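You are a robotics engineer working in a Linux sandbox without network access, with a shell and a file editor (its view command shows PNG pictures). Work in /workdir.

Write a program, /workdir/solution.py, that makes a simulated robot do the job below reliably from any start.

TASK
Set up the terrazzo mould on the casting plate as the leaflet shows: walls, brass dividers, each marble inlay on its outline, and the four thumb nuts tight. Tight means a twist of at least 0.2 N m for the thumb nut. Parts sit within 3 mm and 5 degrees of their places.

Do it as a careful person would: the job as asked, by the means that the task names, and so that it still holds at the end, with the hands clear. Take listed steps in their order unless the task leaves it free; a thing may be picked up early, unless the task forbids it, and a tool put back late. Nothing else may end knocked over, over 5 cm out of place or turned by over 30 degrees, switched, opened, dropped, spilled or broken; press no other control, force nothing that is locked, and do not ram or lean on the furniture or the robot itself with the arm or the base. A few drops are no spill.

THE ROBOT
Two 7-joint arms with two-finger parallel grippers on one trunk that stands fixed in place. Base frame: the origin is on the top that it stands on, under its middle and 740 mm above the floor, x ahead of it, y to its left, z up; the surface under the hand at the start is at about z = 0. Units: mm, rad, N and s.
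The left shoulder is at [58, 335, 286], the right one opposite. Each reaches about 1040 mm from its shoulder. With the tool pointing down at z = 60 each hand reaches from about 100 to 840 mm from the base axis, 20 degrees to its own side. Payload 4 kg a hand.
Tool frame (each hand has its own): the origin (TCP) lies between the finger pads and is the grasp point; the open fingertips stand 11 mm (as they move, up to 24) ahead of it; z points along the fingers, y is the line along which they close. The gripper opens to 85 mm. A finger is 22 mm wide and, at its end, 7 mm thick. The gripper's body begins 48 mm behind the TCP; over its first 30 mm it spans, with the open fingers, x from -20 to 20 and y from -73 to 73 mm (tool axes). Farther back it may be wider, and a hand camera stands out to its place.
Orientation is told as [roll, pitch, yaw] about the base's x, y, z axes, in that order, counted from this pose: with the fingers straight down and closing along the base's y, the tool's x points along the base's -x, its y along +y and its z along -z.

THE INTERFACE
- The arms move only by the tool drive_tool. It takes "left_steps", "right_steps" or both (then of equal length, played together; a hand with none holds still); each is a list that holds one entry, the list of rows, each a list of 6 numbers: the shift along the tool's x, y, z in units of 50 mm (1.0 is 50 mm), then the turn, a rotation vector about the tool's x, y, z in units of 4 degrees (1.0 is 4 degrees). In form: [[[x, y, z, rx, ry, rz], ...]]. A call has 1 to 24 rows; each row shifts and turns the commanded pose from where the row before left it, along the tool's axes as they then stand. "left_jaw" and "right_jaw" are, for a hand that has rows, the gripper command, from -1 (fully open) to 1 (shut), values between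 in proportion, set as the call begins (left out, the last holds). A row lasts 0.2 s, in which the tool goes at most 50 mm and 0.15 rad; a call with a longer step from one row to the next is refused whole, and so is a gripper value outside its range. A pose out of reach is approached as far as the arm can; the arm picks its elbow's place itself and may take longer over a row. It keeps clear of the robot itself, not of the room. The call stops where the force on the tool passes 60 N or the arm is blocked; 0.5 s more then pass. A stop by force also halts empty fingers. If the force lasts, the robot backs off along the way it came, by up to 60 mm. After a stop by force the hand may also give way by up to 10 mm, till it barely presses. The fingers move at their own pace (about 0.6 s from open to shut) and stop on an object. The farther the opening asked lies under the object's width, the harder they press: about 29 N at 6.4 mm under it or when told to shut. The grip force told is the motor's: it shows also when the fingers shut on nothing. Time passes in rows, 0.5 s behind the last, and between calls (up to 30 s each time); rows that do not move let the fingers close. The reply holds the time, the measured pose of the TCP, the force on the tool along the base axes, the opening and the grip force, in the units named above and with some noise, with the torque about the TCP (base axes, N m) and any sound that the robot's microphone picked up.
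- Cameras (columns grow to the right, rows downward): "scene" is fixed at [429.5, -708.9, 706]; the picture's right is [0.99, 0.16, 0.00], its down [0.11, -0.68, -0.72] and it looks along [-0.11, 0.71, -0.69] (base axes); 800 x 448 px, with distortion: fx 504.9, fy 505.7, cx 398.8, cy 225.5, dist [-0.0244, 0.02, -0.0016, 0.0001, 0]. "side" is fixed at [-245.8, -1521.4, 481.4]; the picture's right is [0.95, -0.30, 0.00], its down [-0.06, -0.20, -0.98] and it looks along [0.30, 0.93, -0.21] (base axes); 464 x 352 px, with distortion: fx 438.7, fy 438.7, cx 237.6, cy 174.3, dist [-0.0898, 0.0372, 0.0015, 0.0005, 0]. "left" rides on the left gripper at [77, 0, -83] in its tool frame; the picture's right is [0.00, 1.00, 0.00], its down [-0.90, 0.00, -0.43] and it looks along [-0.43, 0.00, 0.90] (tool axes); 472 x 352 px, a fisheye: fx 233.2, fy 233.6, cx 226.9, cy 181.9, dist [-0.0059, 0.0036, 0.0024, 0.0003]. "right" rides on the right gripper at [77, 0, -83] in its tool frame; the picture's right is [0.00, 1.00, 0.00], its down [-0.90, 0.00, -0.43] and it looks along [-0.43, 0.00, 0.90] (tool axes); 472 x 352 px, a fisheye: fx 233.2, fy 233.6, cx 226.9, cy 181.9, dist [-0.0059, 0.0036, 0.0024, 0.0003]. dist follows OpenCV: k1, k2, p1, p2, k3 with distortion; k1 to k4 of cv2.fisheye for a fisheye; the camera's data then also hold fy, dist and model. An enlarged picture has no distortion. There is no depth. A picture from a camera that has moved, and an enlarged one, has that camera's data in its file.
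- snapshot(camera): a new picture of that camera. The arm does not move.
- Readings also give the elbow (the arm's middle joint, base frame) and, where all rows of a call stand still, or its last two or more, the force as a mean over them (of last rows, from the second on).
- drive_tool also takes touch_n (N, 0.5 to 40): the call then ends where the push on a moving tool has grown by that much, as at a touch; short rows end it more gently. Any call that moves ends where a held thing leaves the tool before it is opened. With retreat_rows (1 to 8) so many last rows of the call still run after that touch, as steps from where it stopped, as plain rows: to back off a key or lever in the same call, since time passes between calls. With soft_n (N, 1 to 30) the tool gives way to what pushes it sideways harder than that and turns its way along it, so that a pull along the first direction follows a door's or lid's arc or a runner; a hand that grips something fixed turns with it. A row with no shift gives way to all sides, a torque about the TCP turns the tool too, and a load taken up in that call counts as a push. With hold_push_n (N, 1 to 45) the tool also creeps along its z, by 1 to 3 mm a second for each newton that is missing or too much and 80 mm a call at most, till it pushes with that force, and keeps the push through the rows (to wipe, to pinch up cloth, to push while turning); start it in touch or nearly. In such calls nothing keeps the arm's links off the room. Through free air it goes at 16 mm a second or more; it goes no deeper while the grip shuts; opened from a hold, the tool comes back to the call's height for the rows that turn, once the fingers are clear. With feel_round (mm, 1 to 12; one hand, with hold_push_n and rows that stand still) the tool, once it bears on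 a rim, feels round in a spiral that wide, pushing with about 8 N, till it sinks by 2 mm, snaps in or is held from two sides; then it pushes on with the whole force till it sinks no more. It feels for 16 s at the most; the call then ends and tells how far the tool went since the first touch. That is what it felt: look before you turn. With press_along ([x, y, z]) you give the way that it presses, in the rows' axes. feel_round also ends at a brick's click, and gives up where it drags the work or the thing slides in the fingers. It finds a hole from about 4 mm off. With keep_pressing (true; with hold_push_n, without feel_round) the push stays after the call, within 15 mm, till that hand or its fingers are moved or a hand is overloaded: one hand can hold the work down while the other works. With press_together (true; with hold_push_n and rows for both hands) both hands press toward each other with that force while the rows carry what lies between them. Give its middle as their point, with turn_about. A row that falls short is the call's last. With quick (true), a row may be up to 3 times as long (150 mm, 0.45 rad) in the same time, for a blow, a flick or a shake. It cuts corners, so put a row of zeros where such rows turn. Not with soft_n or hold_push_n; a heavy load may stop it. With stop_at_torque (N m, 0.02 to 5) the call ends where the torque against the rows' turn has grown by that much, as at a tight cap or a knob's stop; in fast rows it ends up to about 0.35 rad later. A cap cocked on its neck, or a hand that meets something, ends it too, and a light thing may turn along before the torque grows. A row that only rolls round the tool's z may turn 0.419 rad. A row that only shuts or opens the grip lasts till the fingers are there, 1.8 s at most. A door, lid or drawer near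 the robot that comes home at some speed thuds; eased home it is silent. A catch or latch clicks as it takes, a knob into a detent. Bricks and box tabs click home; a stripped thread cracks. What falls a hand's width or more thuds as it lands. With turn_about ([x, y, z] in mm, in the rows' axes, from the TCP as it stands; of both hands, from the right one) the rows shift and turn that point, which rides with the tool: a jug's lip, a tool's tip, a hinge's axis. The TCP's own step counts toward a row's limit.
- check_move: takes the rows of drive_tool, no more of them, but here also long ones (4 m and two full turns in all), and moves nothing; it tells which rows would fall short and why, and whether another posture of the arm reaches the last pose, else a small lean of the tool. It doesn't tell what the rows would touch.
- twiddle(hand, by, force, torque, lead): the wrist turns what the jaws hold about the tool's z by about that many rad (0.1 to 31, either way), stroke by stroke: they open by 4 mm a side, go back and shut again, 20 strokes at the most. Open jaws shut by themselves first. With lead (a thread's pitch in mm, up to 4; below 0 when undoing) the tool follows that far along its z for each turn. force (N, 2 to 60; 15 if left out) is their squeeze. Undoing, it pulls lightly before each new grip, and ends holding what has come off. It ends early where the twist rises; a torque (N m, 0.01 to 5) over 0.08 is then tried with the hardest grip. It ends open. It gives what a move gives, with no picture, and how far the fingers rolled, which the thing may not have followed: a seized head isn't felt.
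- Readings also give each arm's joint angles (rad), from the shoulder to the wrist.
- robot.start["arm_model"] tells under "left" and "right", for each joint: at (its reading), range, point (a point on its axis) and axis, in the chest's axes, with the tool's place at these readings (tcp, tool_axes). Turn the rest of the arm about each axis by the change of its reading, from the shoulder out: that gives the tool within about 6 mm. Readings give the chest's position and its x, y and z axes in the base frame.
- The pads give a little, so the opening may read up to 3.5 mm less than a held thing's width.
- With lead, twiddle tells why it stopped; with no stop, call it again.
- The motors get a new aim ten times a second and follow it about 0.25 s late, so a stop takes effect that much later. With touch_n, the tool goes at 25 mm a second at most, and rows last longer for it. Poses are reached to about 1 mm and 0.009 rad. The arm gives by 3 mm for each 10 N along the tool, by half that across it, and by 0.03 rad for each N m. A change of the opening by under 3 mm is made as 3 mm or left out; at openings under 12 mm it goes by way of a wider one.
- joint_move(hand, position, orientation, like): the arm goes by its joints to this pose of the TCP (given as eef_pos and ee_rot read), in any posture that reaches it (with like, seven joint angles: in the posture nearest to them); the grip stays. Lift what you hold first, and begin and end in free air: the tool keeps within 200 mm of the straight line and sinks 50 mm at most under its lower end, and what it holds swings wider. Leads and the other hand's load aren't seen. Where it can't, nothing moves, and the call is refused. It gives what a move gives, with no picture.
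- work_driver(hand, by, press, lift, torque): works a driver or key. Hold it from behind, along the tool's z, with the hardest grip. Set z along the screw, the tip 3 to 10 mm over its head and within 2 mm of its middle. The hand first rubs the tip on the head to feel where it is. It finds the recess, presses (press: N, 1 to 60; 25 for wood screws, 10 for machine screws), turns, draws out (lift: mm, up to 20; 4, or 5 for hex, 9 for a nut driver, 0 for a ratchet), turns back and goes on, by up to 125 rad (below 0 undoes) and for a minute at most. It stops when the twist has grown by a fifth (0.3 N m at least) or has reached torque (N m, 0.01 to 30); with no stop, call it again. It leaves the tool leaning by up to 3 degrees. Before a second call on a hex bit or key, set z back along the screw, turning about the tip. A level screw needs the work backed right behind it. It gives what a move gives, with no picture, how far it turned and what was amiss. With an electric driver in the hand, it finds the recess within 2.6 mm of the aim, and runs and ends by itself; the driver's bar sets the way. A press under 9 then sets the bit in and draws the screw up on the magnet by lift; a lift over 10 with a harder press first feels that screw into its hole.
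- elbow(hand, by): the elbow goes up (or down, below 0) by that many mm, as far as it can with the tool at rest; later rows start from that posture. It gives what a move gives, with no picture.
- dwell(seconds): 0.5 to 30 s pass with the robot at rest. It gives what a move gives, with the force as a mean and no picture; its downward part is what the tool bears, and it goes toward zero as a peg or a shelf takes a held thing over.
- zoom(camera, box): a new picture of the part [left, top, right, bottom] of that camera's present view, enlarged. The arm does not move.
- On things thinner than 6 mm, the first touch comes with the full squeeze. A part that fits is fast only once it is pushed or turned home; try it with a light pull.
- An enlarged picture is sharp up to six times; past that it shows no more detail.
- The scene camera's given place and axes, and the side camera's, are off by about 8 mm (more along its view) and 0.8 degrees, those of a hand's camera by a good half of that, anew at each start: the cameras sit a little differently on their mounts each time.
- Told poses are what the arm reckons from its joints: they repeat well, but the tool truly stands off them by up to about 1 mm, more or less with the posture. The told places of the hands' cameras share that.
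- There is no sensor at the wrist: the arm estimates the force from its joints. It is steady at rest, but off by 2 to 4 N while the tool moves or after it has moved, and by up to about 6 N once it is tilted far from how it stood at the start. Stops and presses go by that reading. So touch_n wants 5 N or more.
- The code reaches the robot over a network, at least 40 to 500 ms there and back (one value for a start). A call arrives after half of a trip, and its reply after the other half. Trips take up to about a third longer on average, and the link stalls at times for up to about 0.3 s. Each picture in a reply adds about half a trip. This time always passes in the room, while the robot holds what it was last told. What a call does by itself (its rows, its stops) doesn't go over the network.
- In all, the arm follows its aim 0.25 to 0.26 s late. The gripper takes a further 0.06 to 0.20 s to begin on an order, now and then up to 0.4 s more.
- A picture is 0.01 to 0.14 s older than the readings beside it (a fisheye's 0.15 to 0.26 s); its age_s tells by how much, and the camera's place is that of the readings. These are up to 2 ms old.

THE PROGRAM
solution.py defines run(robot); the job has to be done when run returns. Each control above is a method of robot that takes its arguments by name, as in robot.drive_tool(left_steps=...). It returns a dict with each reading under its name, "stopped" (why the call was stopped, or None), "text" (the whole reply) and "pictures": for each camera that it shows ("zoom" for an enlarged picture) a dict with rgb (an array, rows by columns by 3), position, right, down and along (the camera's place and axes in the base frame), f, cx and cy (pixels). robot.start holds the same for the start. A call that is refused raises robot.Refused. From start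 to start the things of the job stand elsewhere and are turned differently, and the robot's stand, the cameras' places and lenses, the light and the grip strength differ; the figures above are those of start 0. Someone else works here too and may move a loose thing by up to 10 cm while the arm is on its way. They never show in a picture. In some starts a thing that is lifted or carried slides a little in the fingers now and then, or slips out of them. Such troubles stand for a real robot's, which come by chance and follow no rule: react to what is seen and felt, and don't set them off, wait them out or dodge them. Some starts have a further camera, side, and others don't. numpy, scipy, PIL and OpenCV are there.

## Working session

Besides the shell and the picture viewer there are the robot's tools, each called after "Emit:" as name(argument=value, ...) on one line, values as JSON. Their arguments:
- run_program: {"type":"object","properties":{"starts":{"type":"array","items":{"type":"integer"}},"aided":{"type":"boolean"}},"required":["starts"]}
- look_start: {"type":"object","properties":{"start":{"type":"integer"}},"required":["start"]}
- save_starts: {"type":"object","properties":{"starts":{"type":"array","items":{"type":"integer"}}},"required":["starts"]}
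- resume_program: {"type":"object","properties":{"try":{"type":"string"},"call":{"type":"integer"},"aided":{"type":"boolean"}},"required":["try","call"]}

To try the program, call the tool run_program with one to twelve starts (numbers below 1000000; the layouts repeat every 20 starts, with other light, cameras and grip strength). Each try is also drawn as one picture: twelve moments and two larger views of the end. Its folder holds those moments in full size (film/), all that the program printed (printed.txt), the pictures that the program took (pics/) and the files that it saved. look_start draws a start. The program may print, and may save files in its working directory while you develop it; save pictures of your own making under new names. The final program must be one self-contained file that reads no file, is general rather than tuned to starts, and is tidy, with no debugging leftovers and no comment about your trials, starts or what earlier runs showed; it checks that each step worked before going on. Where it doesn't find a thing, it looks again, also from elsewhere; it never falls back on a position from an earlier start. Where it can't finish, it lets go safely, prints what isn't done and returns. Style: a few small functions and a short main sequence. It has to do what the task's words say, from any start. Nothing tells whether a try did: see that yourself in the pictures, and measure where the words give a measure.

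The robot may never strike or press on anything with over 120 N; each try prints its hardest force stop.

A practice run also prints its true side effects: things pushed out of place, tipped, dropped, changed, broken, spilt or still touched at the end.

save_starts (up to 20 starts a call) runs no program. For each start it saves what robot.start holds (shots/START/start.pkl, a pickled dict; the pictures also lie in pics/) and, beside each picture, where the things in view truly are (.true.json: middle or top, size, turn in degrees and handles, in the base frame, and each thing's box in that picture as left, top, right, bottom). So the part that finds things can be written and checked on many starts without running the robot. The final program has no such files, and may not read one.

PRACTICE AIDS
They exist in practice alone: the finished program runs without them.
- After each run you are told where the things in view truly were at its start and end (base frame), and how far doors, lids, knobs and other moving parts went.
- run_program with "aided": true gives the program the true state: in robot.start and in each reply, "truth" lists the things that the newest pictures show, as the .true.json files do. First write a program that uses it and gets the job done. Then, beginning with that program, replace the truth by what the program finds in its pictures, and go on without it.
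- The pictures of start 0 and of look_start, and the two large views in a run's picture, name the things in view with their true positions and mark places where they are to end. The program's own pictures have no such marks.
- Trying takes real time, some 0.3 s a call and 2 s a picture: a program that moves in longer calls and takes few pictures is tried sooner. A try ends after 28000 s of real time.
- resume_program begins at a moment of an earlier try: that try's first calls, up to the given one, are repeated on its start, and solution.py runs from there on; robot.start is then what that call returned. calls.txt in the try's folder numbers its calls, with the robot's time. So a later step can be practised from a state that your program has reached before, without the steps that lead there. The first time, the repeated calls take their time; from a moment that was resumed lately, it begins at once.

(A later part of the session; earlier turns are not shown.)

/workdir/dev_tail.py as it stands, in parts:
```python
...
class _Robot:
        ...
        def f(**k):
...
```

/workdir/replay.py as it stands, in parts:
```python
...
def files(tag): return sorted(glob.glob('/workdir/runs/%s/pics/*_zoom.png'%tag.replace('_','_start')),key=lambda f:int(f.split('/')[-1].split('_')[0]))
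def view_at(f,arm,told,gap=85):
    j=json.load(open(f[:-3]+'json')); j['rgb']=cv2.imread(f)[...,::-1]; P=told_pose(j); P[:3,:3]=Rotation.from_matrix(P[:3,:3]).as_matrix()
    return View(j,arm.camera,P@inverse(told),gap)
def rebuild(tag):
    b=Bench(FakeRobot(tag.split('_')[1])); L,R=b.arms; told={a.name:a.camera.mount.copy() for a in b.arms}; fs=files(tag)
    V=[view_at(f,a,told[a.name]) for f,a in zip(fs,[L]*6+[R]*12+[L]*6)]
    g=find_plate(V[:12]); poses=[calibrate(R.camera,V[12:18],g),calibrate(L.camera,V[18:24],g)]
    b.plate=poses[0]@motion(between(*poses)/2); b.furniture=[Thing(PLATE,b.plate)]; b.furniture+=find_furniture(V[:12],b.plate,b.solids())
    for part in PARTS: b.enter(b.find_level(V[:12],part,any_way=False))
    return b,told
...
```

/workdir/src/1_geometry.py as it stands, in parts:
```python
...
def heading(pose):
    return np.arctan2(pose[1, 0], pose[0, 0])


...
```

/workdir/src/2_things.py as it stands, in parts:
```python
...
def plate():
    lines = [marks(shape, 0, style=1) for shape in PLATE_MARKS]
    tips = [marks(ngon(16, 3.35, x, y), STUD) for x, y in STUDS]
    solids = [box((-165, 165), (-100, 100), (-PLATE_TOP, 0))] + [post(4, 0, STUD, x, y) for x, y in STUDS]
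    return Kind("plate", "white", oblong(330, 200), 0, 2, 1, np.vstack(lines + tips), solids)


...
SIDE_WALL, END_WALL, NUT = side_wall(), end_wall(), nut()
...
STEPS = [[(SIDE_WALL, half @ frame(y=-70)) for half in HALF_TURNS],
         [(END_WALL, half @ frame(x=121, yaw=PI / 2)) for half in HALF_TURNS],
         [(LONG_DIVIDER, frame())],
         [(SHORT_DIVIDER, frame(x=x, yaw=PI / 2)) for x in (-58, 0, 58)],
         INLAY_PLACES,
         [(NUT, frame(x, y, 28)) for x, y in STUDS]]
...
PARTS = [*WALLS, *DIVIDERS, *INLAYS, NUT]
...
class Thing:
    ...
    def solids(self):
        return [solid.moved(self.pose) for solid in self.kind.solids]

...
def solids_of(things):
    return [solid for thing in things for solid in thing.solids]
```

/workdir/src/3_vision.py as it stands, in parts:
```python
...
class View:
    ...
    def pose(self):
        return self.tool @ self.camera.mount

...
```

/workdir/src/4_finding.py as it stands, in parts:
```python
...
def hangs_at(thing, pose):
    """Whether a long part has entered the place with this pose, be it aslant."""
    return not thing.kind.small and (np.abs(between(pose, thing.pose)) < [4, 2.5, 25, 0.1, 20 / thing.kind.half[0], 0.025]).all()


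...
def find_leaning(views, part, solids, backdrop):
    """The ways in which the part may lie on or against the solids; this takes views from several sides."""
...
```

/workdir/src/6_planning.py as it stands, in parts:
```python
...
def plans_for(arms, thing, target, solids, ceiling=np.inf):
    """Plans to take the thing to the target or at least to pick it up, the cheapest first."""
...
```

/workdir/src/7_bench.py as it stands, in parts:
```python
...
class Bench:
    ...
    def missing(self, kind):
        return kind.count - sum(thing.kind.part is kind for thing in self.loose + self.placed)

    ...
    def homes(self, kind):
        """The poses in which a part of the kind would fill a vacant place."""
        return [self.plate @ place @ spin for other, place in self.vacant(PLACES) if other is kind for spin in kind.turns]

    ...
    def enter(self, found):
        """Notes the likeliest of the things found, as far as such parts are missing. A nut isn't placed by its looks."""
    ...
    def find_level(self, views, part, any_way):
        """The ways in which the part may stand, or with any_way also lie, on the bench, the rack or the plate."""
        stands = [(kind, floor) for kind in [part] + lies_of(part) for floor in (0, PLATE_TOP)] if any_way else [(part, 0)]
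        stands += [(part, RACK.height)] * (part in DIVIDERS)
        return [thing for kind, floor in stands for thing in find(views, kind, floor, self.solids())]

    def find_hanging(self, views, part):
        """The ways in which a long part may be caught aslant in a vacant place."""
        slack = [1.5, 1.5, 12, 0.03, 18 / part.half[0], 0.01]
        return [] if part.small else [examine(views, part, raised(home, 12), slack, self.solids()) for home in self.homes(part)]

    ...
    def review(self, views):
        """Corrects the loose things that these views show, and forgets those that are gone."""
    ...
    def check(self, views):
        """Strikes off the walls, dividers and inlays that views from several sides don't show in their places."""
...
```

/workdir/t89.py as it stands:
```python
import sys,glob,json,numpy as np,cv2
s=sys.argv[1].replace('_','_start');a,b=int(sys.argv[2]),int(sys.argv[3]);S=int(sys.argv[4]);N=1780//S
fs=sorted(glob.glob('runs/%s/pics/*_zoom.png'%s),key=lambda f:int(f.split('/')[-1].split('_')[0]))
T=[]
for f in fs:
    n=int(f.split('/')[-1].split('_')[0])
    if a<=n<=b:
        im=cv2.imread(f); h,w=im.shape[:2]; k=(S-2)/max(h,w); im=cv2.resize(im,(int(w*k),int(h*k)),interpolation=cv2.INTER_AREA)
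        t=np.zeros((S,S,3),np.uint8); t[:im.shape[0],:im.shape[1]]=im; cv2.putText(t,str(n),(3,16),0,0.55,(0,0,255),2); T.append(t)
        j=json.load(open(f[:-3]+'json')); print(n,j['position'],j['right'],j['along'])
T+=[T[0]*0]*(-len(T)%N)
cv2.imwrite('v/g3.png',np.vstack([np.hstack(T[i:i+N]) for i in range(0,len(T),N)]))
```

View /workdir/v/g3.png

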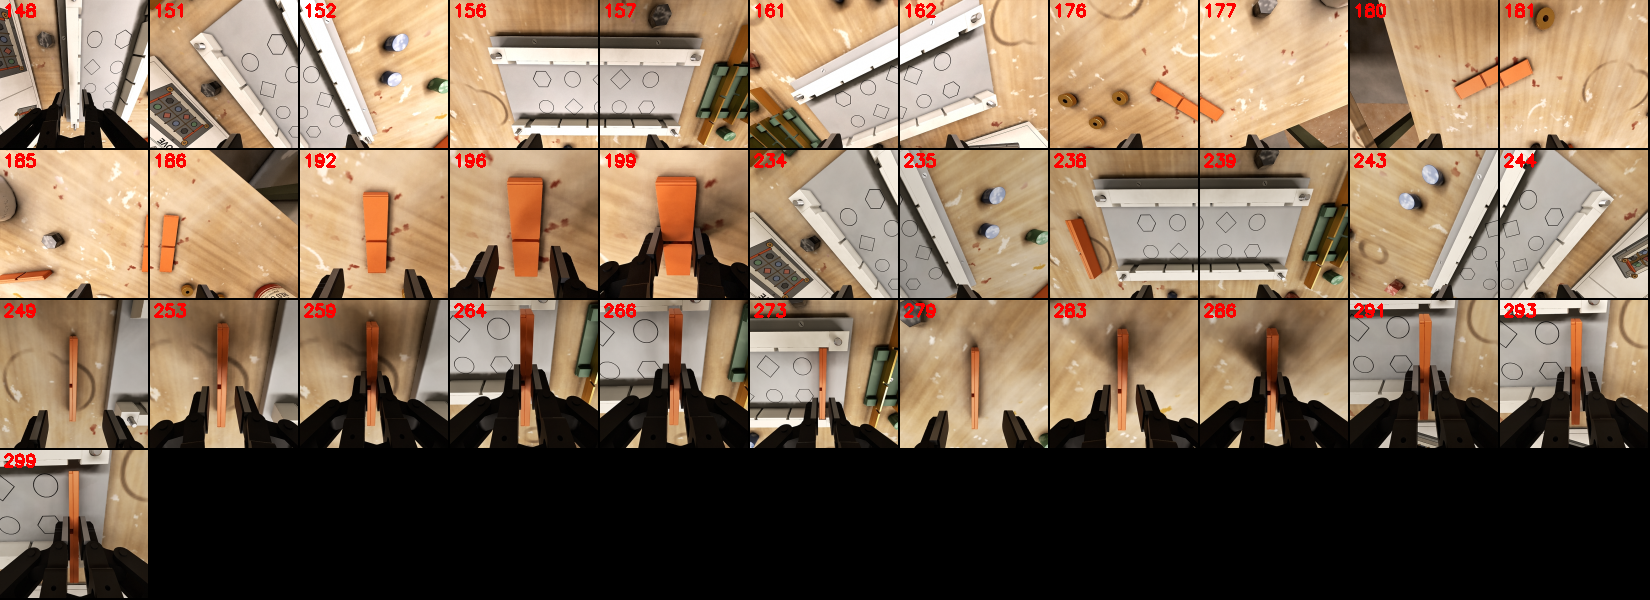

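```bash
cd /workdir; sed -n 120,200p runs/041_start132/calls.txt | tr '\n' ';'; echo; ls runs/041_start132/pics | sort -n | grep png | awk -F_ '$1>140 && $1<240' | tr '\n' ' '; echo; python t89.py 041_132 1 190 127 | awk '{print}' | cut -c1-110 | tail -34; ls runs/041_start132/film
```

```text
120 261.4 s drive_tool;121 264.0 s drive_tool;122 264.2 s zoom;123 266.7 s drive_tool;124 268.3 s drive_tool;125 268.5 s zoom;126 269.0 s zoom;127 273.7 s drive_tool;128 274.7 s drive_tool;129 275.0 s zoom;130 275.4 s zoom;131 281.2 s drive_tool;132 283.1 s drive_tool;133 284.1 s drive_tool;134 284.4 s zoom;135 284.8 s zoom;136 303.1 s drive_tool;137 308.3 s drive_tool;138 309.5 s drive_tool;139 310.6 s drive_tool;140 311.8 s drive_tool;141 314.4 s drive_tool;142 317.5 s drive_tool;143 319.9 s drive_tool;144 322.5 s drive_tool;145 325.2 s drive_tool;146 326.8 s drive_tool;147 327.1 s zoom;148 327.5 s zoom;149 332.3 s drive_tool;150 333.2 s drive_tool;151 333.5 s zoom;152 333.9 s zoom;153 338.7 s drive_tool;154 339.6 s drive_tool;155 339.9 s zoom;156 340.4 s zoom;157 362.2 s check_move;158 363.6 s drive_tool;159 365.7 s drive_tool;160 366.9 s drive_tool;161 367.2 s zoom;162 367.9 s check_move;163 369.0 s drive_tool;164 370.4 s drive_tool;165 370.7 s zoom;166 374.4 s drive_tool;167 376.3 s drive_tool;168 376.6 s zoom;169 378.8 s drive_tool;170 379.2 s check_move;171 384.8 s drive_tool;172 390.4 s drive_tool;173 391.8 s drive_tool;174 392.9 s drive_tool;175 394.1 s drive_tool;176 399.1 s drive_tool;177 400.1 s drive_tool;178 402.8 s drive_tool;179 404.0 s drive_tool;180 405.2 s drive_tool;181 406.3 s drive_tool;182 407.5 s drive_tool;183 408.7 s drive_tool;184 410.1 s drive_tool;185 412.0 s drive_tool;186 417.8 s drive_tool;187 426.6 s drive_tool;188 428.0 s drive_tool;189 441.6 s joint_move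;190 443.2 s drive_tool;191 449.8 s drive_tool;192 451.0 s drive_tool;193 454.6 s drive_tool;194 456.3 s drive_tool;195 458.9 s drive_tool;196 463.5 s drive_tool;197 465.1 s drive_tool;198 465.4 s zoom;199 465.8 s zoom;200 470.5 s drive_tool;
148_zoom.png 151_zoom.png 152_zoom.png 156_zoom.png 157_zoom.png 161_zoom.png 162_zoom.png 176_zoom.png 177_zoom.png 180_zoom.png 181_zoom.png 185_zoom.png 186_zoom.png 192_zoom.png 196_zoom.png 199_zoom.png 234_zoom.png 235_zoom.png 238_zoom.png 239_zoom.png 
42 [396.1, -8.2, 282.5] [0.9872, -0.1589, -0.0059] [-0.0738, -0.4252, -0.9021]
46 [474.7, -121.7, 282.9] [-0.1895, -0.9819, 0.0009] [-0.4198, 0.0802, -0.904]
50 [415.4, -148.8, 202.6] [-0.7758, -0.6308, -0.0041] [-0.2671, 0.3343, -0.9038]
53 [378.9, -121.9, 282.7] [-0.9934, 0.1146, -0.0031] [0.0522, 0.4289, -0.9019]
62 [385.2, -88.7, 283.8] [0.9778, -0.2092, -0.0012] [-0.0914, -0.4218, -0.902]
65 [430.7, -74.2, 203.4] [0.5358, -0.8443, -0.005] [-0.3662, -0.2271, -0.9024]
69 [476.7, -118.5, 283.8] [-0.1378, -0.9905, 0.0009] [-0.4242, 0.0582, -0.9038]
73 [364.9, -200.7, 284.2] [-0.9851, 0.1718, 0.001] [0.0735, 0.4263, -0.9016]
76 [337.8, -141.0, 203.4] [-0.6479, 0.7617, -0.0035] [0.3294, 0.2759, -0.903]
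80 [364.6, -103.3, 284.1] [0.0981, 0.9952, 0.0021] [0.4309, -0.0406, -0.9015]
90 [470.9, 112.0, 258.5] [0.0785, -0.997, -0.0035] [-0.426, -0.0304, -0.9042]
94 [471.3, 114.0, 143.0] [0.0866, -0.9962, 0.0014] [-0.4298, -0.0386, -0.9022]
103 [471.1, 113.8, 116.4] [0.0864, -0.9962, -0.0] [-0.4284, -0.0371, -0.9028]
108 [313.6, -21.5, 192.4] [1.0, 0.0019, 0.0027] [0.0032, -0.4353, -0.9002]
110 [314.7, -22.3, 177.9] [1.0, 0.0014, -0.0046] [-0.0035, -0.4319, -0.9019]
116 [313.7, -22.4, 186.9] [1.0, -0.0001, 0.0049] [0.0043, -0.4277, -0.904]
124 [454.2, 176.0, 259.2] [0.0194, -0.9998, -0.004] [-0.4227, -0.0046, -0.9063]
129 [454.3, 176.8, 144.7] [0.0192, -0.9998, 0.0027] [-0.4295, -0.0106, -0.903]
133 [455.1, 175.9, 117.4] [0.0113, -0.9999, -0.0041] [-0.4279, -0.0012, -0.9039]
138 [454.9, -176.5, 196.1] [-1.0, 0.0079, -0.0018] [0.005, 0.4271, -0.9042]
140 [455.6, -175.7, 177.2] [-1.0, 0.0079, -0.0003] [0.0037, 0.4291, -0.9033]
148 [455.3, -176.8, 187.6] [-1.0, 0.011, -0.0015] [0.0062, 0.4261, -0.9046]
151 [346.6, -166.3, 253.3] [-0.8631, 0.505, -0.0035] [0.2206, 0.3707, -0.9022]
152 [346.6, -166.3, 253.3] [-0.8631, 0.505, -0.0035] [0.2206, 0.3707, -0.9022]
156 [462.7, -100.2, 253.2] [-0.0048, -1.0, 0.0035] [-0.4349, -0.0011, -0.9004]
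157 [462.7, -100.2, 253.2] [-0.0048, -1.0, 0.0035] [-0.4348, -0.0011, -0.9005]
161 [315.6, -67.9, 253.6] [0.4229, 0.9062, 0.0056] [0.3964, -0.1795, -0.9003]
162 [315.6, -67.9, 253.6] [0.4229, 0.9062, 0.0056] [0.3964, -0.1795, -0.9003]
176 [300.8, 324.1, 254.7] [-0.865, 0.5018, -0.0032] [0.2195, 0.3728, -0.9016]
177 [300.8, 324.1, 254.7] [-0.865, 0.5017, -0.0032] [0.2196, 0.3728, -0.9015]
180 [417.0, 390.6, 254.6] [-0.0023, -1.0, -0.0003] [-0.4323, 0.0013, -0.9017]
181 [417.0, 390.6, 254.6] [-0.0022, -1.0, -0.0003] [-0.4323, 0.0013, -0.9017]
185 [301.3, 457.2, 255.1] [0.8656, 0.5009, 0.0056] [0.2198, -0.3697, -0.9028]
186 [301.3, 457.2, 255.2] [0.8655, 0.5009, 0.0057] [0.2198, -0.3697, -0.9028]
00_0s.png
01_61s.png
02_117s.png
03_232s.png
04_385s.png
05_588s.png
06_807s.png
07_1094s.png
08_1351s.png
09_1669s.png
10_2201s.png
11_2750s.png
```

View /workdir/v/g3.png

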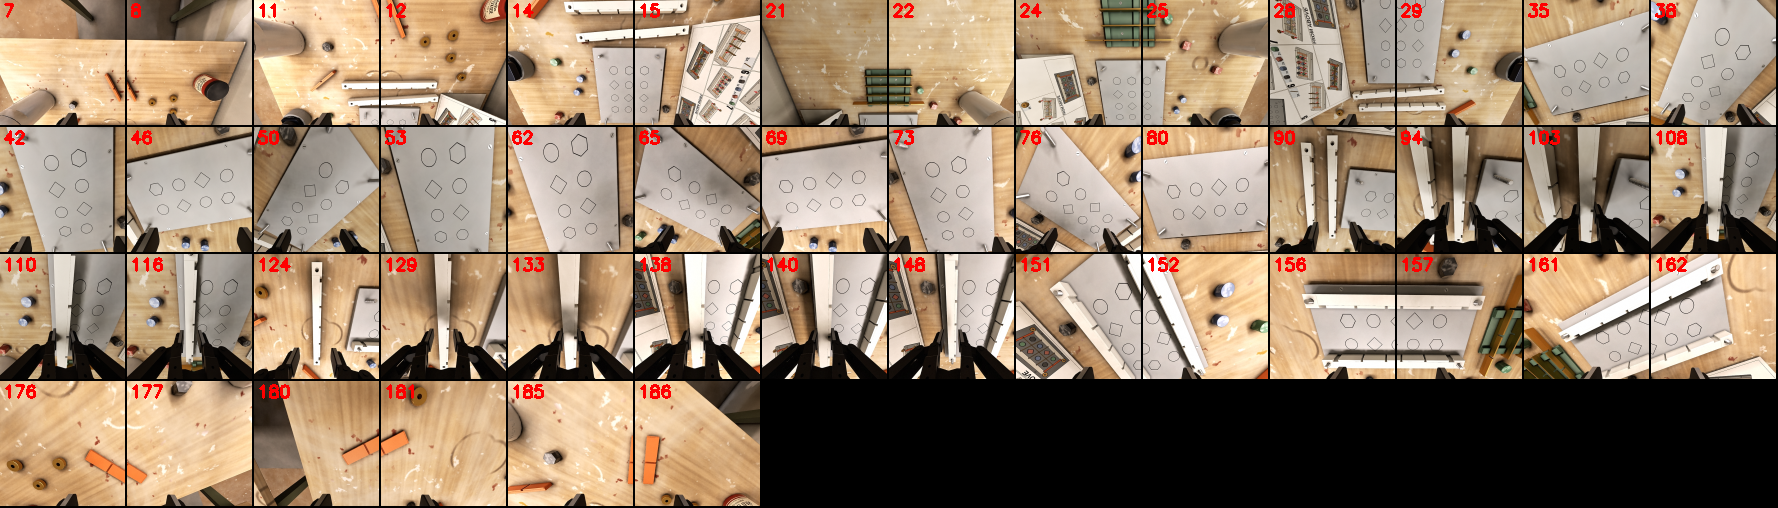

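Emit:
save_starts(starts=[132])

```text
shots/132: start.pkl, pics/000_scene.true.json, pics/000_right.true.json, pics/000_left.true.json, pics/000_side.true.json
```

```bash
cd /workdir; sed -n 84,260p src/6_planning.py; cat > t98.py <<'E'
from replay import *
np.set_printoptions(precision=2,suppress=True,linewidth=170)
b,told=rebuild('041_132')
def show(): print([(t.kind.name,bool(t.kind.righted),round(float(t.score),2),t.pose[:3,3].round().tolist(),round(np.degrees(heading(t.pose)))) for t in b.loose],[ (k.name,b.missing(k)) for k in PARTS if b.missing(k)])
show(); print([(t.kind.name,t.pose[:3,3].round().tolist()) for t in b.furniture])
b.loose=[t for t in b.loose if t.kind is not SIDE_WALL]; b.placed=[Thing(k,b.plate@p) for k,p in STEPS[0]]
def plans():
  for k,p in STEPS[1]:
    for t in [t for t in b.loose if t.kind.part is END_WALL]:
        P=list(itertools.islice(plans_for(b.arms,t,b.plate@p,b.solids(but=t)),3)); print(p[:2,3],t.pose[:3,3].round(),[(q.arm.name,round(q.cost,1),q.target is not None) for q in P], [hangs_at(t,h) for h in b.homes(t.kind)])
plans()
F={int(f.split('/')[-1].split('_')[0]):f for f in files('041_132')}
L=b.arms[0]; V=[view_at(F[n],L,told['left']) for n in (151,152,156,157,161,162)]
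b.check(V); b.review(V); show()
for part in filter(b.missing, PARTS):
    alike = solids_of(t for t in b.things if t.kind.colour == part.colour)
    b.enter(b.find_level(V, part, any_way=True) + find_leaning(V, part, b.solids(), alike) + b.find_hanging(V, part))
show(); plans()
E
```

```text
        covered = np.mean((np.abs(x) < 9) & (z < tip_reach(width_of(kind)) - 1.5))
        if covered > 0.4:
            slant = -apply(grip, SIGHT_LINE[-1])[2] / 60
            yield 2 + 4 * (1 - covered) + slant + RELAY * (not rights(kind, grip)), grip


def righted(thing):
    """The fallen thing in the frame that it has once it is righted."""
    kind = thing.kind
    return Thing(kind.righted, thing.pose @ kind.rest @ inverse(kind.righted.rest))


def rights(kind, grip):
    """Whether the hand stays off the bench as it stands the fallen thing up with this grip."""
    tool = inverse(righted(Thing(kind, frame())).pose) @ grip
    return tool[2, 2] < -0.45 and lowest_of(kind, tool) > 2


@functools.cache
def grips_of(kind):
    """The tool's possible poses in the thing's frame, each with its cost, the cheapest first."""
    grips = upright_grips if not kind.righted else waist_grips if kind.small else edge_grips
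    return sorted(grips(kind), key=lambda grip: grip[0])


def crowding(room):
    return np.inf if room < 1.0 else 0.7 * max(0, 6 - room)


def best_target(arm, kind, grip, target, solids):
    """The cost and the best of the alike ways round in which the arm can set the thing at the target."""
    if kind.righted or grip[2, 2] > -0.999:
        return 0, None
    hand, options = apply(grip, hand_points(release_gap(kind))), [(np.inf, None)]
    for pose in (target @ spin for spin in kind.turns):
        strain = max(arm.strain(raised(pose @ grip, height)) for height in (0, 60))
        if strain < np.inf:
            options.append((strain + crowding(clearance(apply(pose, hand), solids)), pose))
    cost, pose = min(options, key=lambda option: option[0])
    return RELAY if pose is None else cost, pose


def approaches(arm, thing, grip, solids):
    """The ways in which the arm can come at the thing with this grip, each with its cost and opening."""
    kind, grasp = thing.kind, thing.pose @ grip
    upright = grasp[2, 2] < -0.999
    for direction in [np.array([0, 0, 1.0])] + ([] if upright else [-grasp[:3, 2]]):
        way = direction * (50 + 0.6 * kind.half[0])
        strain = max(arm.strain(grasp), arm.strain(frame(*way) @ grasp))
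        if strain == np.inf or not upright and clearance(apply(frame(*way / 5) @ thing.pose, kind.skin), solids) < 1:
            continue
        steps = np.outer((0, 0.2, 0.4, 0.7, 1), way)[:, None]
        strain += RELAY * (clearance(apply(grasp, SIGHT_LINE) + steps[:3], solids) < 0)
        for spare in (15, 8):
            opening = max(13, width_of(kind) + spare)
            hand = apply(grasp, hand_points(opening))
            if upright or clearance(hand + steps, thing.solids) > 1:
                cost = crowding(clearance(hand, solids))
                if cost < np.inf:
                    yield strain + max(cost, crowding(clearance(hand + steps[1:], solids))) + 0.1 * (15 - spare), opening, way


def plans_for(arms, thing, target, solids, ceiling=np.inf):
    """Plans to take the thing to the target or at least to pick it up, the cheapest first."""
    kind, waiting = thing.kind, []
    for grip_cost, grip in grips_of(kind):
        waiting.sort(key=lambda plan: plan.cost)
        while waiting and waiting[0].cost <= grip_cost + 1:
            yield waiting.pop(0)
        if grip_cost >= ceiling:
            break
        for arm in arms:
            end_cost, end = best_target(arm, kind, grip, target, solids)
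            for pose in (thing.pose @ spin for spin in kind.turns):
                trip = min(0.8, norm(between(arm.pose, raised(pose @ grip, 50)) / [400, 400, 400, 3, 3, 3]))
                waiting += [Plan(grip_cost + end_cost + trip + cost, arm, thing, pose, grip, opening, way, end)
                            for cost, opening, way in approaches(arm, Thing(kind, pose), grip, solids) if cost < np.inf]
    yield from sorted(waiting, key=lambda plan: plan.cost)


def ways_out(thing, solids):
    """The level shifts along which a hemmed-in thing slides till a stretch of it has room for the fingers, the best first."""
    kind, foot = thing.kind, apply(thing.pose, thing.kind.skin)
    foot[:, 2] = foot[:, 2].min() + 3
    stretches = [foot[np.abs(kind.skin[:, 0] - x) < 25] for x in both_ways((0, min(45, 0.7 * kind.half[0])))]
    solids = [solid for solid in solids if apply(solid.pose, grid(*np.outer(solid.half, (-1, 1))))[:, 2].max() > foot[0, 2] + 1]

    def room(shift):
        return min(25, max(clearance(stretch + shift, solids) for stretch in stretches))

    tightest, present, options = clearance(foot, solids), room(0), []
    for angle in heading(thing.pose) + np.arange(48) * PI / 24:
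        for length in np.r_[3:30:3, 30:90 if kind.small else 300:10]:
            shift = length * frame(yaw=angle)[:3, 0]
            if clearance(foot + shift, solids) < min(0, tightest) - 1:
                break
            options.append((room(shift) - present - 0.03 * length, shift))
    return [shift for gain, shift in sorted(options, key=lambda option: -option[0]) if gain > 1]


def pressing(arms, thing, shift, solids):
    """The arm and the tool's pose for pressing on top of the thing all along the shift, if there are any."""
    kind, axis, options = thing.kind, np.argmax(np.abs(thing.pose[2, :3])), []
    top = apply(thing.pose, [0, 0, kind.half[2]]) + [0, 0, kind.half[axis] / abs(thing.pose[2, axis])]
    steps = np.outer(np.linspace(0, 1, int(norm(shift) / 20) + 3), shift)
    for arm, ahead, spin in itertools.product(arms, (0, 3), heading(thing.pose) + np.arange(24) * PI / 12):
        pose = frame(*top + ahead * unit(shift), spin) @ DOWN @ frame(z=-tip_reach(0))
        strain = max(arm.strain(frame(*way) @ pose) for way in ((0, 0, 40), *steps))
        if strain < np.inf:
            room = clearance(apply(pose, hand_points(0)) + steps[:, None] + (0, 0, 0.5), solids)
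            options.append((strain + crowding(room) + 0.1 * ahead, arm, pose))
    return [(arm, pose) for cost, arm, pose in heapq.nsmallest(1, options, key=lambda option: option[0]) if cost < np.inf]


def best_drag(arms, thing, target, solids):
    """The arm, its pose and the shift that draw the thing out; if that can be, to where it can be picked up."""
    drags = ((*press, shift) for shift in ways_out(thing, solids)[:150] for press in pressing(arms, thing, shift, solids))
    drags = list(itertools.islice(drags, 20))
    if not drags:
        raise Trouble(f"there is no way to take the {thing.kind.name}")
    return max(drags, key=lambda drag: any(plans_for(arms, Thing(thing.kind, frame(*drag[2]) @ thing.pose), target, solids)))


def free_spot(arm, target, solids):
    """A place on the bench for the arm's load; if there is one, a place from which it can go on to the target."""
    kind, grip = arm.load.kind, inverse(arm.load.pose)
    spots = [frame(x, y, 0, yaw) for x, y, yaw in grid(np.arange(160, 600, 40), np.arange(-440, 441, 40), np.arange(12) * PI / 6)]
    spots = [spot for spot in spots if max(arm.strain(raised(spot @ grip, height)) for height in (0, 80)) < 1.5]
    spots.sort(key=lambda spot: norm((spot - arm.pose)[:2, 3]) + norm((spot - target)[:2, 3])
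               + 20 * norm(between(arm.pose, spot @ grip)[3:]))
    hand, others = apply(grip, hand_points(release_gap(kind) + 10)), [solid for solid in solids if solid is not TABLE]

    def leads_on(spot):
        plan = next(plans_for([arm, arm.mate], Thing(kind, spot), target, solids, RELAY), None)
        return plan and (plan.target is not None or kind.righted)

    for room, test in ((35, leads_on), (15, leads_on), (8, np.any)):
        roomy = [spot for spot in spots
                 if clearance(apply(spot, kind.skin), others) > room and clearance(apply(spot, hand), others) > 10]
        for spot in filter(test, roomy[:20] + roomy[20::len(roomy) // 40 + 1]):
            return spot
    raise Trouble(f"no room to set down the {kind.name}")


def meetings(giver, load):
    """The two tools' poses for handing the load over, aslant above the bench, the easiest first."""
    taker, held_at, options = giver.mate, inverse(load.pose)[0, 3], []
    offset = -np.sign(held_at) * np.clip(62 - abs(held_at), 0, load.kind.half[0] - 21)
    places = grid((330, 400), (0, 70, -70), np.arange(24) * PI / 12, (-PI / 4, PI / 4))
    for (x, y, yaw, roll), spin in itertools.product(places, HALF_TURNS):
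        pose = frame(x, y, 190, yaw) @ turn(0, roll)
        give, take = pose @ inverse(load.pose), pose @ grip_on(load.kind, offset, 11, spin)
        if give[2, 2] < -0.4:
            apart = giver.side * (take[1, 2] - give[1, 2])
            options.append((giver.strain(give) + taker.strain(take) + taker.strain(take @ frame(z=-70)) - 3 * apart, give, take))
    return [(give, take) for cost, give, take in sorted(options, key=lambda option: option[0]) if cost < np.inf]
```

```bash
cd /workdir; timeout 240 python t98.py
```

```text
[('side wall', False, 0.77, [396.0, 106.0, -0.0], -175), ('side wall', False, 0.72, [378.0, 175.0, 0.0], -179), ('end wall', False, 0.82, [367.0, 397.0, 0.0], -63), ('long divider', False, 0.86, [384.0, -329.0, 6.0], 0), ('short divider', False, 0.93, [385.0, -449.0, 6.0], 0), ('short divider', False, 0.92, [384.0, -409.0, 6.0], 0), ('short divider', False, 0.9, [384.0, -369.0, 6.0], 0), ('black hexagon inlay', False, 0.9, [189.0, 312.0, -0.0], 27), ('black hexagon inlay', False, 0.81, [513.0, -186.0, 0.0], 35), ('blue round inlay', False, 0.82, [204.0, -103.0, -0.0], 0), ('blue round inlay', False, 0.77, [226.0, -46.0, -0.0], 0), ('red square inlay', False, 0.87, [220.0, -311.0, 0.0], 74), ('red square inlay', False, 0.74, [93.0, -226.0, -0.0], 74), ('green round inlay', False, 0.8, [286.0, -386.0, -0.0], 0), ('green round inlay', False, 0.72, [146.0, 15.0, 0.0], 0), ('thumb nut', False, 0.81, [568.0, 276.0, 0.0], 0), ('thumb nut', False, 0.8, [557.0, 347.0, 0.0], 0), ('thumb nut', False, 0.79, [467.0, 328.0, -0.0], 0), ('thumb nut', False, 0.65, [626.0, 207.0, 0.0], 0)] [('end wall', 1)]
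[('plate', [385.0, -100.0, 15.0]), ('leaflet', [566.0, -79.0, -0.0]), ('wall of the room', [774.0, -100.0, 0.0]), ('rack', [385.0, -390.0, 0.0]), ('jar', [663.0, 421.0, -0.0])]
[121.   0.] [367. 397.   0.] [('left', np.float64(2.1), True), ('left', np.float64(2.1), True), ('left', np.float64(2.5), True)] [np.False_, np.False_]
[-121.    0.] [367. 397.   0.] [('left', np.float64(1.2), True), ('left', np.float64(1.5), True), ('left', np.float64(1.5), True)] [np.False_, np.False_]
[('end wall', False, 0.82, [367.0, 397.0, 0.0], -63), ('long divider', False, 0.86, [385.0, -330.0, 6.0], -1), ('short divider', False, 0.93, [385.0, -449.0, 6.0], 0), ('short divider', False, 0.92, [384.0, -409.0, 6.0], 0), ('short divider', False, 0.9, [385.0, -370.0, 6.0], -1), ('black hexagon inlay', False, 0.9, [189.0, 312.0, -0.0], 27), ('black hexagon inlay', False, 0.81, [514.0, -187.0, -0.0], 37), ('blue round inlay', False, 0.82, [205.0, -102.0, 0.0], 0), ('blue round inlay', False, 0.77, [228.0, -46.0, 0.0], 0), ('red square inlay', False, 0.87, [220.0, -311.0, 0.0], 74), ('red square inlay', False, 0.74, [93.0, -226.0, -0.0], 74), ('green round inlay', False, 0.8, [287.0, -385.0, -0.0], 0), ('green round inlay', False, 0.72, [146.0, 15.0, 0.0], 0), ('thumb nut', False, 0.81, [568.0, 276.0, 0.0], 0), ('thumb nut', False, 0.8, [557.0, 347.0, 0.0], 0), ('thumb nut', False, 0.79, [467.0, 328.0, -0.0], 0), ('thumb nut', False, 0.65, [626.0, 207.0, 0.0], 0)] [('end wall', 1)]
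[('end wall', False, 0.82, [367.0, 397.0, 0.0], -63), ('long divider', False, 0.86, [385.0, -330.0, 6.0], -1), ('short divider', False, 0.93, [385.0, -449.0, 6.0], 0), ('short divider', False, 0.92, [384.0, -409.0, 6.0], 0), ('short divider', False, 0.9, [385.0, -370.0, 6.0], -1), ('black hexagon inlay', False, 0.9, [189.0, 312.0, -0.0], 27), ('black hexagon inlay', False, 0.81, [514.0, -187.0, -0.0], 37), ('blue round inlay', False, 0.82, [205.0, -102.0, 0.0], 0), ('blue round inlay', False, 0.77, [228.0, -46.0, 0.0], 0), ('red square inlay', False, 0.87, [220.0, -311.0, 0.0], 74), ('red square inlay', False, 0.74, [93.0, -226.0, -0.0], 74), ('green round inlay', False, 0.8, [287.0, -385.0, -0.0], 0), ('green round inlay', False, 0.72, [146.0, 15.0, 0.0], 0), ('thumb nut', False, 0.81, [568.0, 276.0, 0.0], 0), ('thumb nut', False, 0.8, [557.0, 347.0, 0.0], 0), ('thumb nut', False, 0.79, [467.0, 328.0, -0.0], 0), ('thumb nut', False, 0.65, [626.0, 207.0, 0.0], 0)] [('end wall', 1)]
[121.   0.] [367. 397.   0.] [('left', np.float64(2.1), True), ('left', np.float64(2.1), True), ('left', np.float64(2.5), True)] [np.False_, np.False_]
[-121.    0.] [367. 397.   0.] [('left', np.float64(1.2), True), ('left', np.float64(1.5), True), ('left', np.float64(1.5), True)] [np.False_, np.False_]
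```

Emit:
run_program(starts=[2,6], aided=true)

```text
start 2: the program ran to its end; ended at 503 s after 224 calls; force stops 0; side effects: none; picture: runs/044_start2/film.png
truly, at the start (base frame, mm): side wall middle [354.0, 13.0, 14.0], turned -177.0 degrees; end wall middle [254.0, 160.0, 14.0], turned -161.0 degrees; side wall middle [345.0, 96.0, 14.0], turned -178.0 degrees; end wall middle [410.0, 342.0, 14.0], turned 63.0 degrees; long divider middle [385.0, -430.0, 18.0], turned 0.0 degrees; short divider middle [385.0, -470.0, 18.0], turned 0.0 degrees; short divider middle [385.0, -510.0, 18.0], turned 0.0 degrees; short divider middle [385.0, -550.0, 18.0], turned 0.0 degrees; round inlay middle [477.0, -393.0, 12.0], turned -109.0 degrees; round inlay middle [194.0, -158.0, 12.0], turned -114.0 degrees; square inlay middle [149.0, -426.0, 12.0], turned 139.0 degrees; square inlay middle [239.0, -310.0, 12.0], turned -79.0 degrees; round inlay middle [339.0, -384.0, 12.0], turned 126.0 degrees; round inlay middle [111.0, -247.0, 12.0], turned -92.0 degrees; hexagon inlay middle [142.0, -19.0, 12.0], turned -18.0 degrees; hexagon inlay middle [49.0, -431.0, 12.0], turned 7.0 degrees
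truly, at the end (base frame, mm): side wall middle [354.0, 13.0, 14.0], turned -177.0 degrees; end wall middle [254.0, 160.0, 14.0], turned -161.0 degrees; side wall middle [345.0, 96.0, 14.0], turned -178.0 degrees; end wall middle [410.0, 342.0, 14.0], turned 63.0 degrees; long divider middle [385.0, -430.0, 18.0], turned 0.0 degrees; short divider middle [385.0, -470.0, 18.0], turned 0.0 degrees; short divider middle [385.0, -510.0, 18.0], turned 0.0 degrees; short divider middle [385.0, -550.0, 18.0], turned 0.0 degrees; round inlay middle [477.0, -393.0, 12.0], turned -109.0 degrees; round inlay middle [194.0, -158.0, 12.0], turned -114.0 degrees; square inlay middle [413.0, -230.0, 27.0], turned 45.0 degrees; square inlay middle [356.0, -171.0, 27.0], turned 134.0 degrees; round inlay middle [339.0, -384.0, 12.0], turned 126.0 degrees; round inlay middle [111.0, -247.0, 12.0], turned -92.0 degrees; hexagon inlay middle [142.0, -19.0, 12.0], turned -18.0 degrees; hexagon inlay middle [49.0, -431.0, 12.0], turned 7.0 degrees

start 6: the program ran to its end; ended at 424 s after 216 calls; force stops 0; side effects: none; picture: runs/044_start6/film.png
truly, at the start (base frame, mm): side wall middle [248.0, 181.0, 14.0], turned -1.0 degrees; end wall middle [372.0, 441.0, 14.0], turned -66.0 degrees; side wall middle [376.0, 248.0, 14.0], turned 180.0 degrees; end wall middle [228.0, 441.0, 14.0], turned -7.0 degrees; long divider middle [377.0, -203.0, 12.0], turned -1.0 degrees; short divider middle [385.0, -270.0, 18.0], turned 0.0 degrees; short divider middle [385.0, -310.0, 18.0], turned 0.0 degrees; short divider middle [385.0, -350.0, 18.0], turned 0.0 degrees; round inlay middle [303.0, -411.0, 12.0], turned -95.0 degrees; round inlay middle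 [212.0, 366.0, 12.0], turned 176.0 degrees; square inlay middle [502.0, 148.0, 12.0], turned -3.0 degrees; square inlay middle [203.0, 15.0, 12.0], turned 121.0 degrees; round inlay middle [518.0, -154.0, 12.0], turned -27.0 degrees; round inlay middle [514.0, -56.0, 12.0], turned -112.0 degrees; hexagon inlay middle [170.0, 91.0, 12.0], turned 66.0 degrees; hexagon inlay middle [117.0, -210.0, 12.0], turned 6.0 degrees
truly, at the end (base frame, mm): side wall middle [248.0, 181.0, 14.0], turned -1.0 degrees; end wall middle [372.0, 441.0, 14.0], turned -66.0 degrees; side wall middle [376.0, 248.0, 14.0], turned 180.0 degrees; end wall middle [228.0, 441.0, 14.0], turned -7.0 degrees; long divider middle [377.0, -203.0, 12.0], turned -1.0 degrees; short divider middle [385.0, -270.0, 18.0], turned 0.0 degrees; short divider middle [385.0, -310.0, 18.0], turned 0.0 degrees; short divider middle [385.0, -350.0, 18.0], turned 0.0 degrees; round inlay middle [303.0, -411.0, 12.0], turned -95.0 degrees; round inlay middle [212.0, 366.0, 12.0], turned 176.0 degrees; square inlay middle [356.0, 29.0, 27.0], turned -135.0 degrees; square inlay middle [414.0, -29.0, 27.0], turned 44.0 degrees; round inlay middle [518.0, -154.0, 12.0], turned -27.0 degrees; round inlay middle [514.0, -56.0, 12.0], turned -112.0 degrees; hexagon inlay middle [170.0, 91.0, 12.0], turned 66.0 degrees; hexagon inlay middle [117.0, -210.0, 12.0], turned 6.0 degrees
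```

```bash
cd /workdir; cp old/final_041.py solution.py; cmp solution.py runs/041_start133/solution.py && echo "restored: identical to the tried file"; for s in 2 6; do echo == $s; grep -E "VEINS|TIP|TRUTH|LATE|!!|GAVE|set_down|END" runs/044_start$s/log.txt | cut -c1-200; done; grep -n -i -E "trial|earlier run|start [0-9]|debug|pickle|open\(|truth" solution.py; head -30 solution.py
```

```text
restored: identical to the tried file
== 2
  TIP options 3
  set_down
==== TIPPED
    VEINS 0.37
    VEINS 0.21
    VEINS 0.33
    VEINS 0.97
    VEINS 0.47
  !! the red square inlay shows another face call 117
  set_down
    VEINS 0.96
    VEINS 0.70
TRUTH [('square inlay', [413.0, -230.0, 27.0], 45.0, 0), ('square inlay', [356.0, -171.0, 27.0], 134.0, 0)]
END real 713 cpu 57 calls 224 pics 62
== 6
  TIP options 4
  set_down
==== TIPPED
    VEINS 0.41
    VEINS 0.98
    VEINS 0.29
    VEINS 0.35
    VEINS 0.21
  !! the red square inlay shows another face call 117
  set_down
    VEINS 0.95
    VEINS 0.69
TRUTH [('square inlay', [356.0, 29.0, 27.0], -135.0, 0), ('square inlay', [414.0, -29.0, 27.0], 44.0, 0)]
END real 641 cpu 56 calls 216 pics 62
"""Sets up the terrazzo mould: walls, dividers, inlays and thumb nuts, in the leaflet's order.

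Lengths are in mm. A pose is a 4 x 4 matrix in the base frame. A thing's own frame has its
origin under its middle, x along its length and z up.
"""
import contextlib
import functools
import heapq
import itertools
from dataclasses import dataclass, field, replace

import cv2
import numpy as np
from scipy import ndimage, optimize
from scipy.spatial.transform import Rotation

PI = np.pi
DOWN = np.diag([1.0, -1.0, -1.0, 1.0])


class Trouble(Exception):
    """A step didn't go as planned; `lost` is a thing that is no longer where it was."""

    def __init__(self, what, lost=None):
        super().__init__(what)
        self.lost = lost


# ---------------------------------------------------------------- geometry
```

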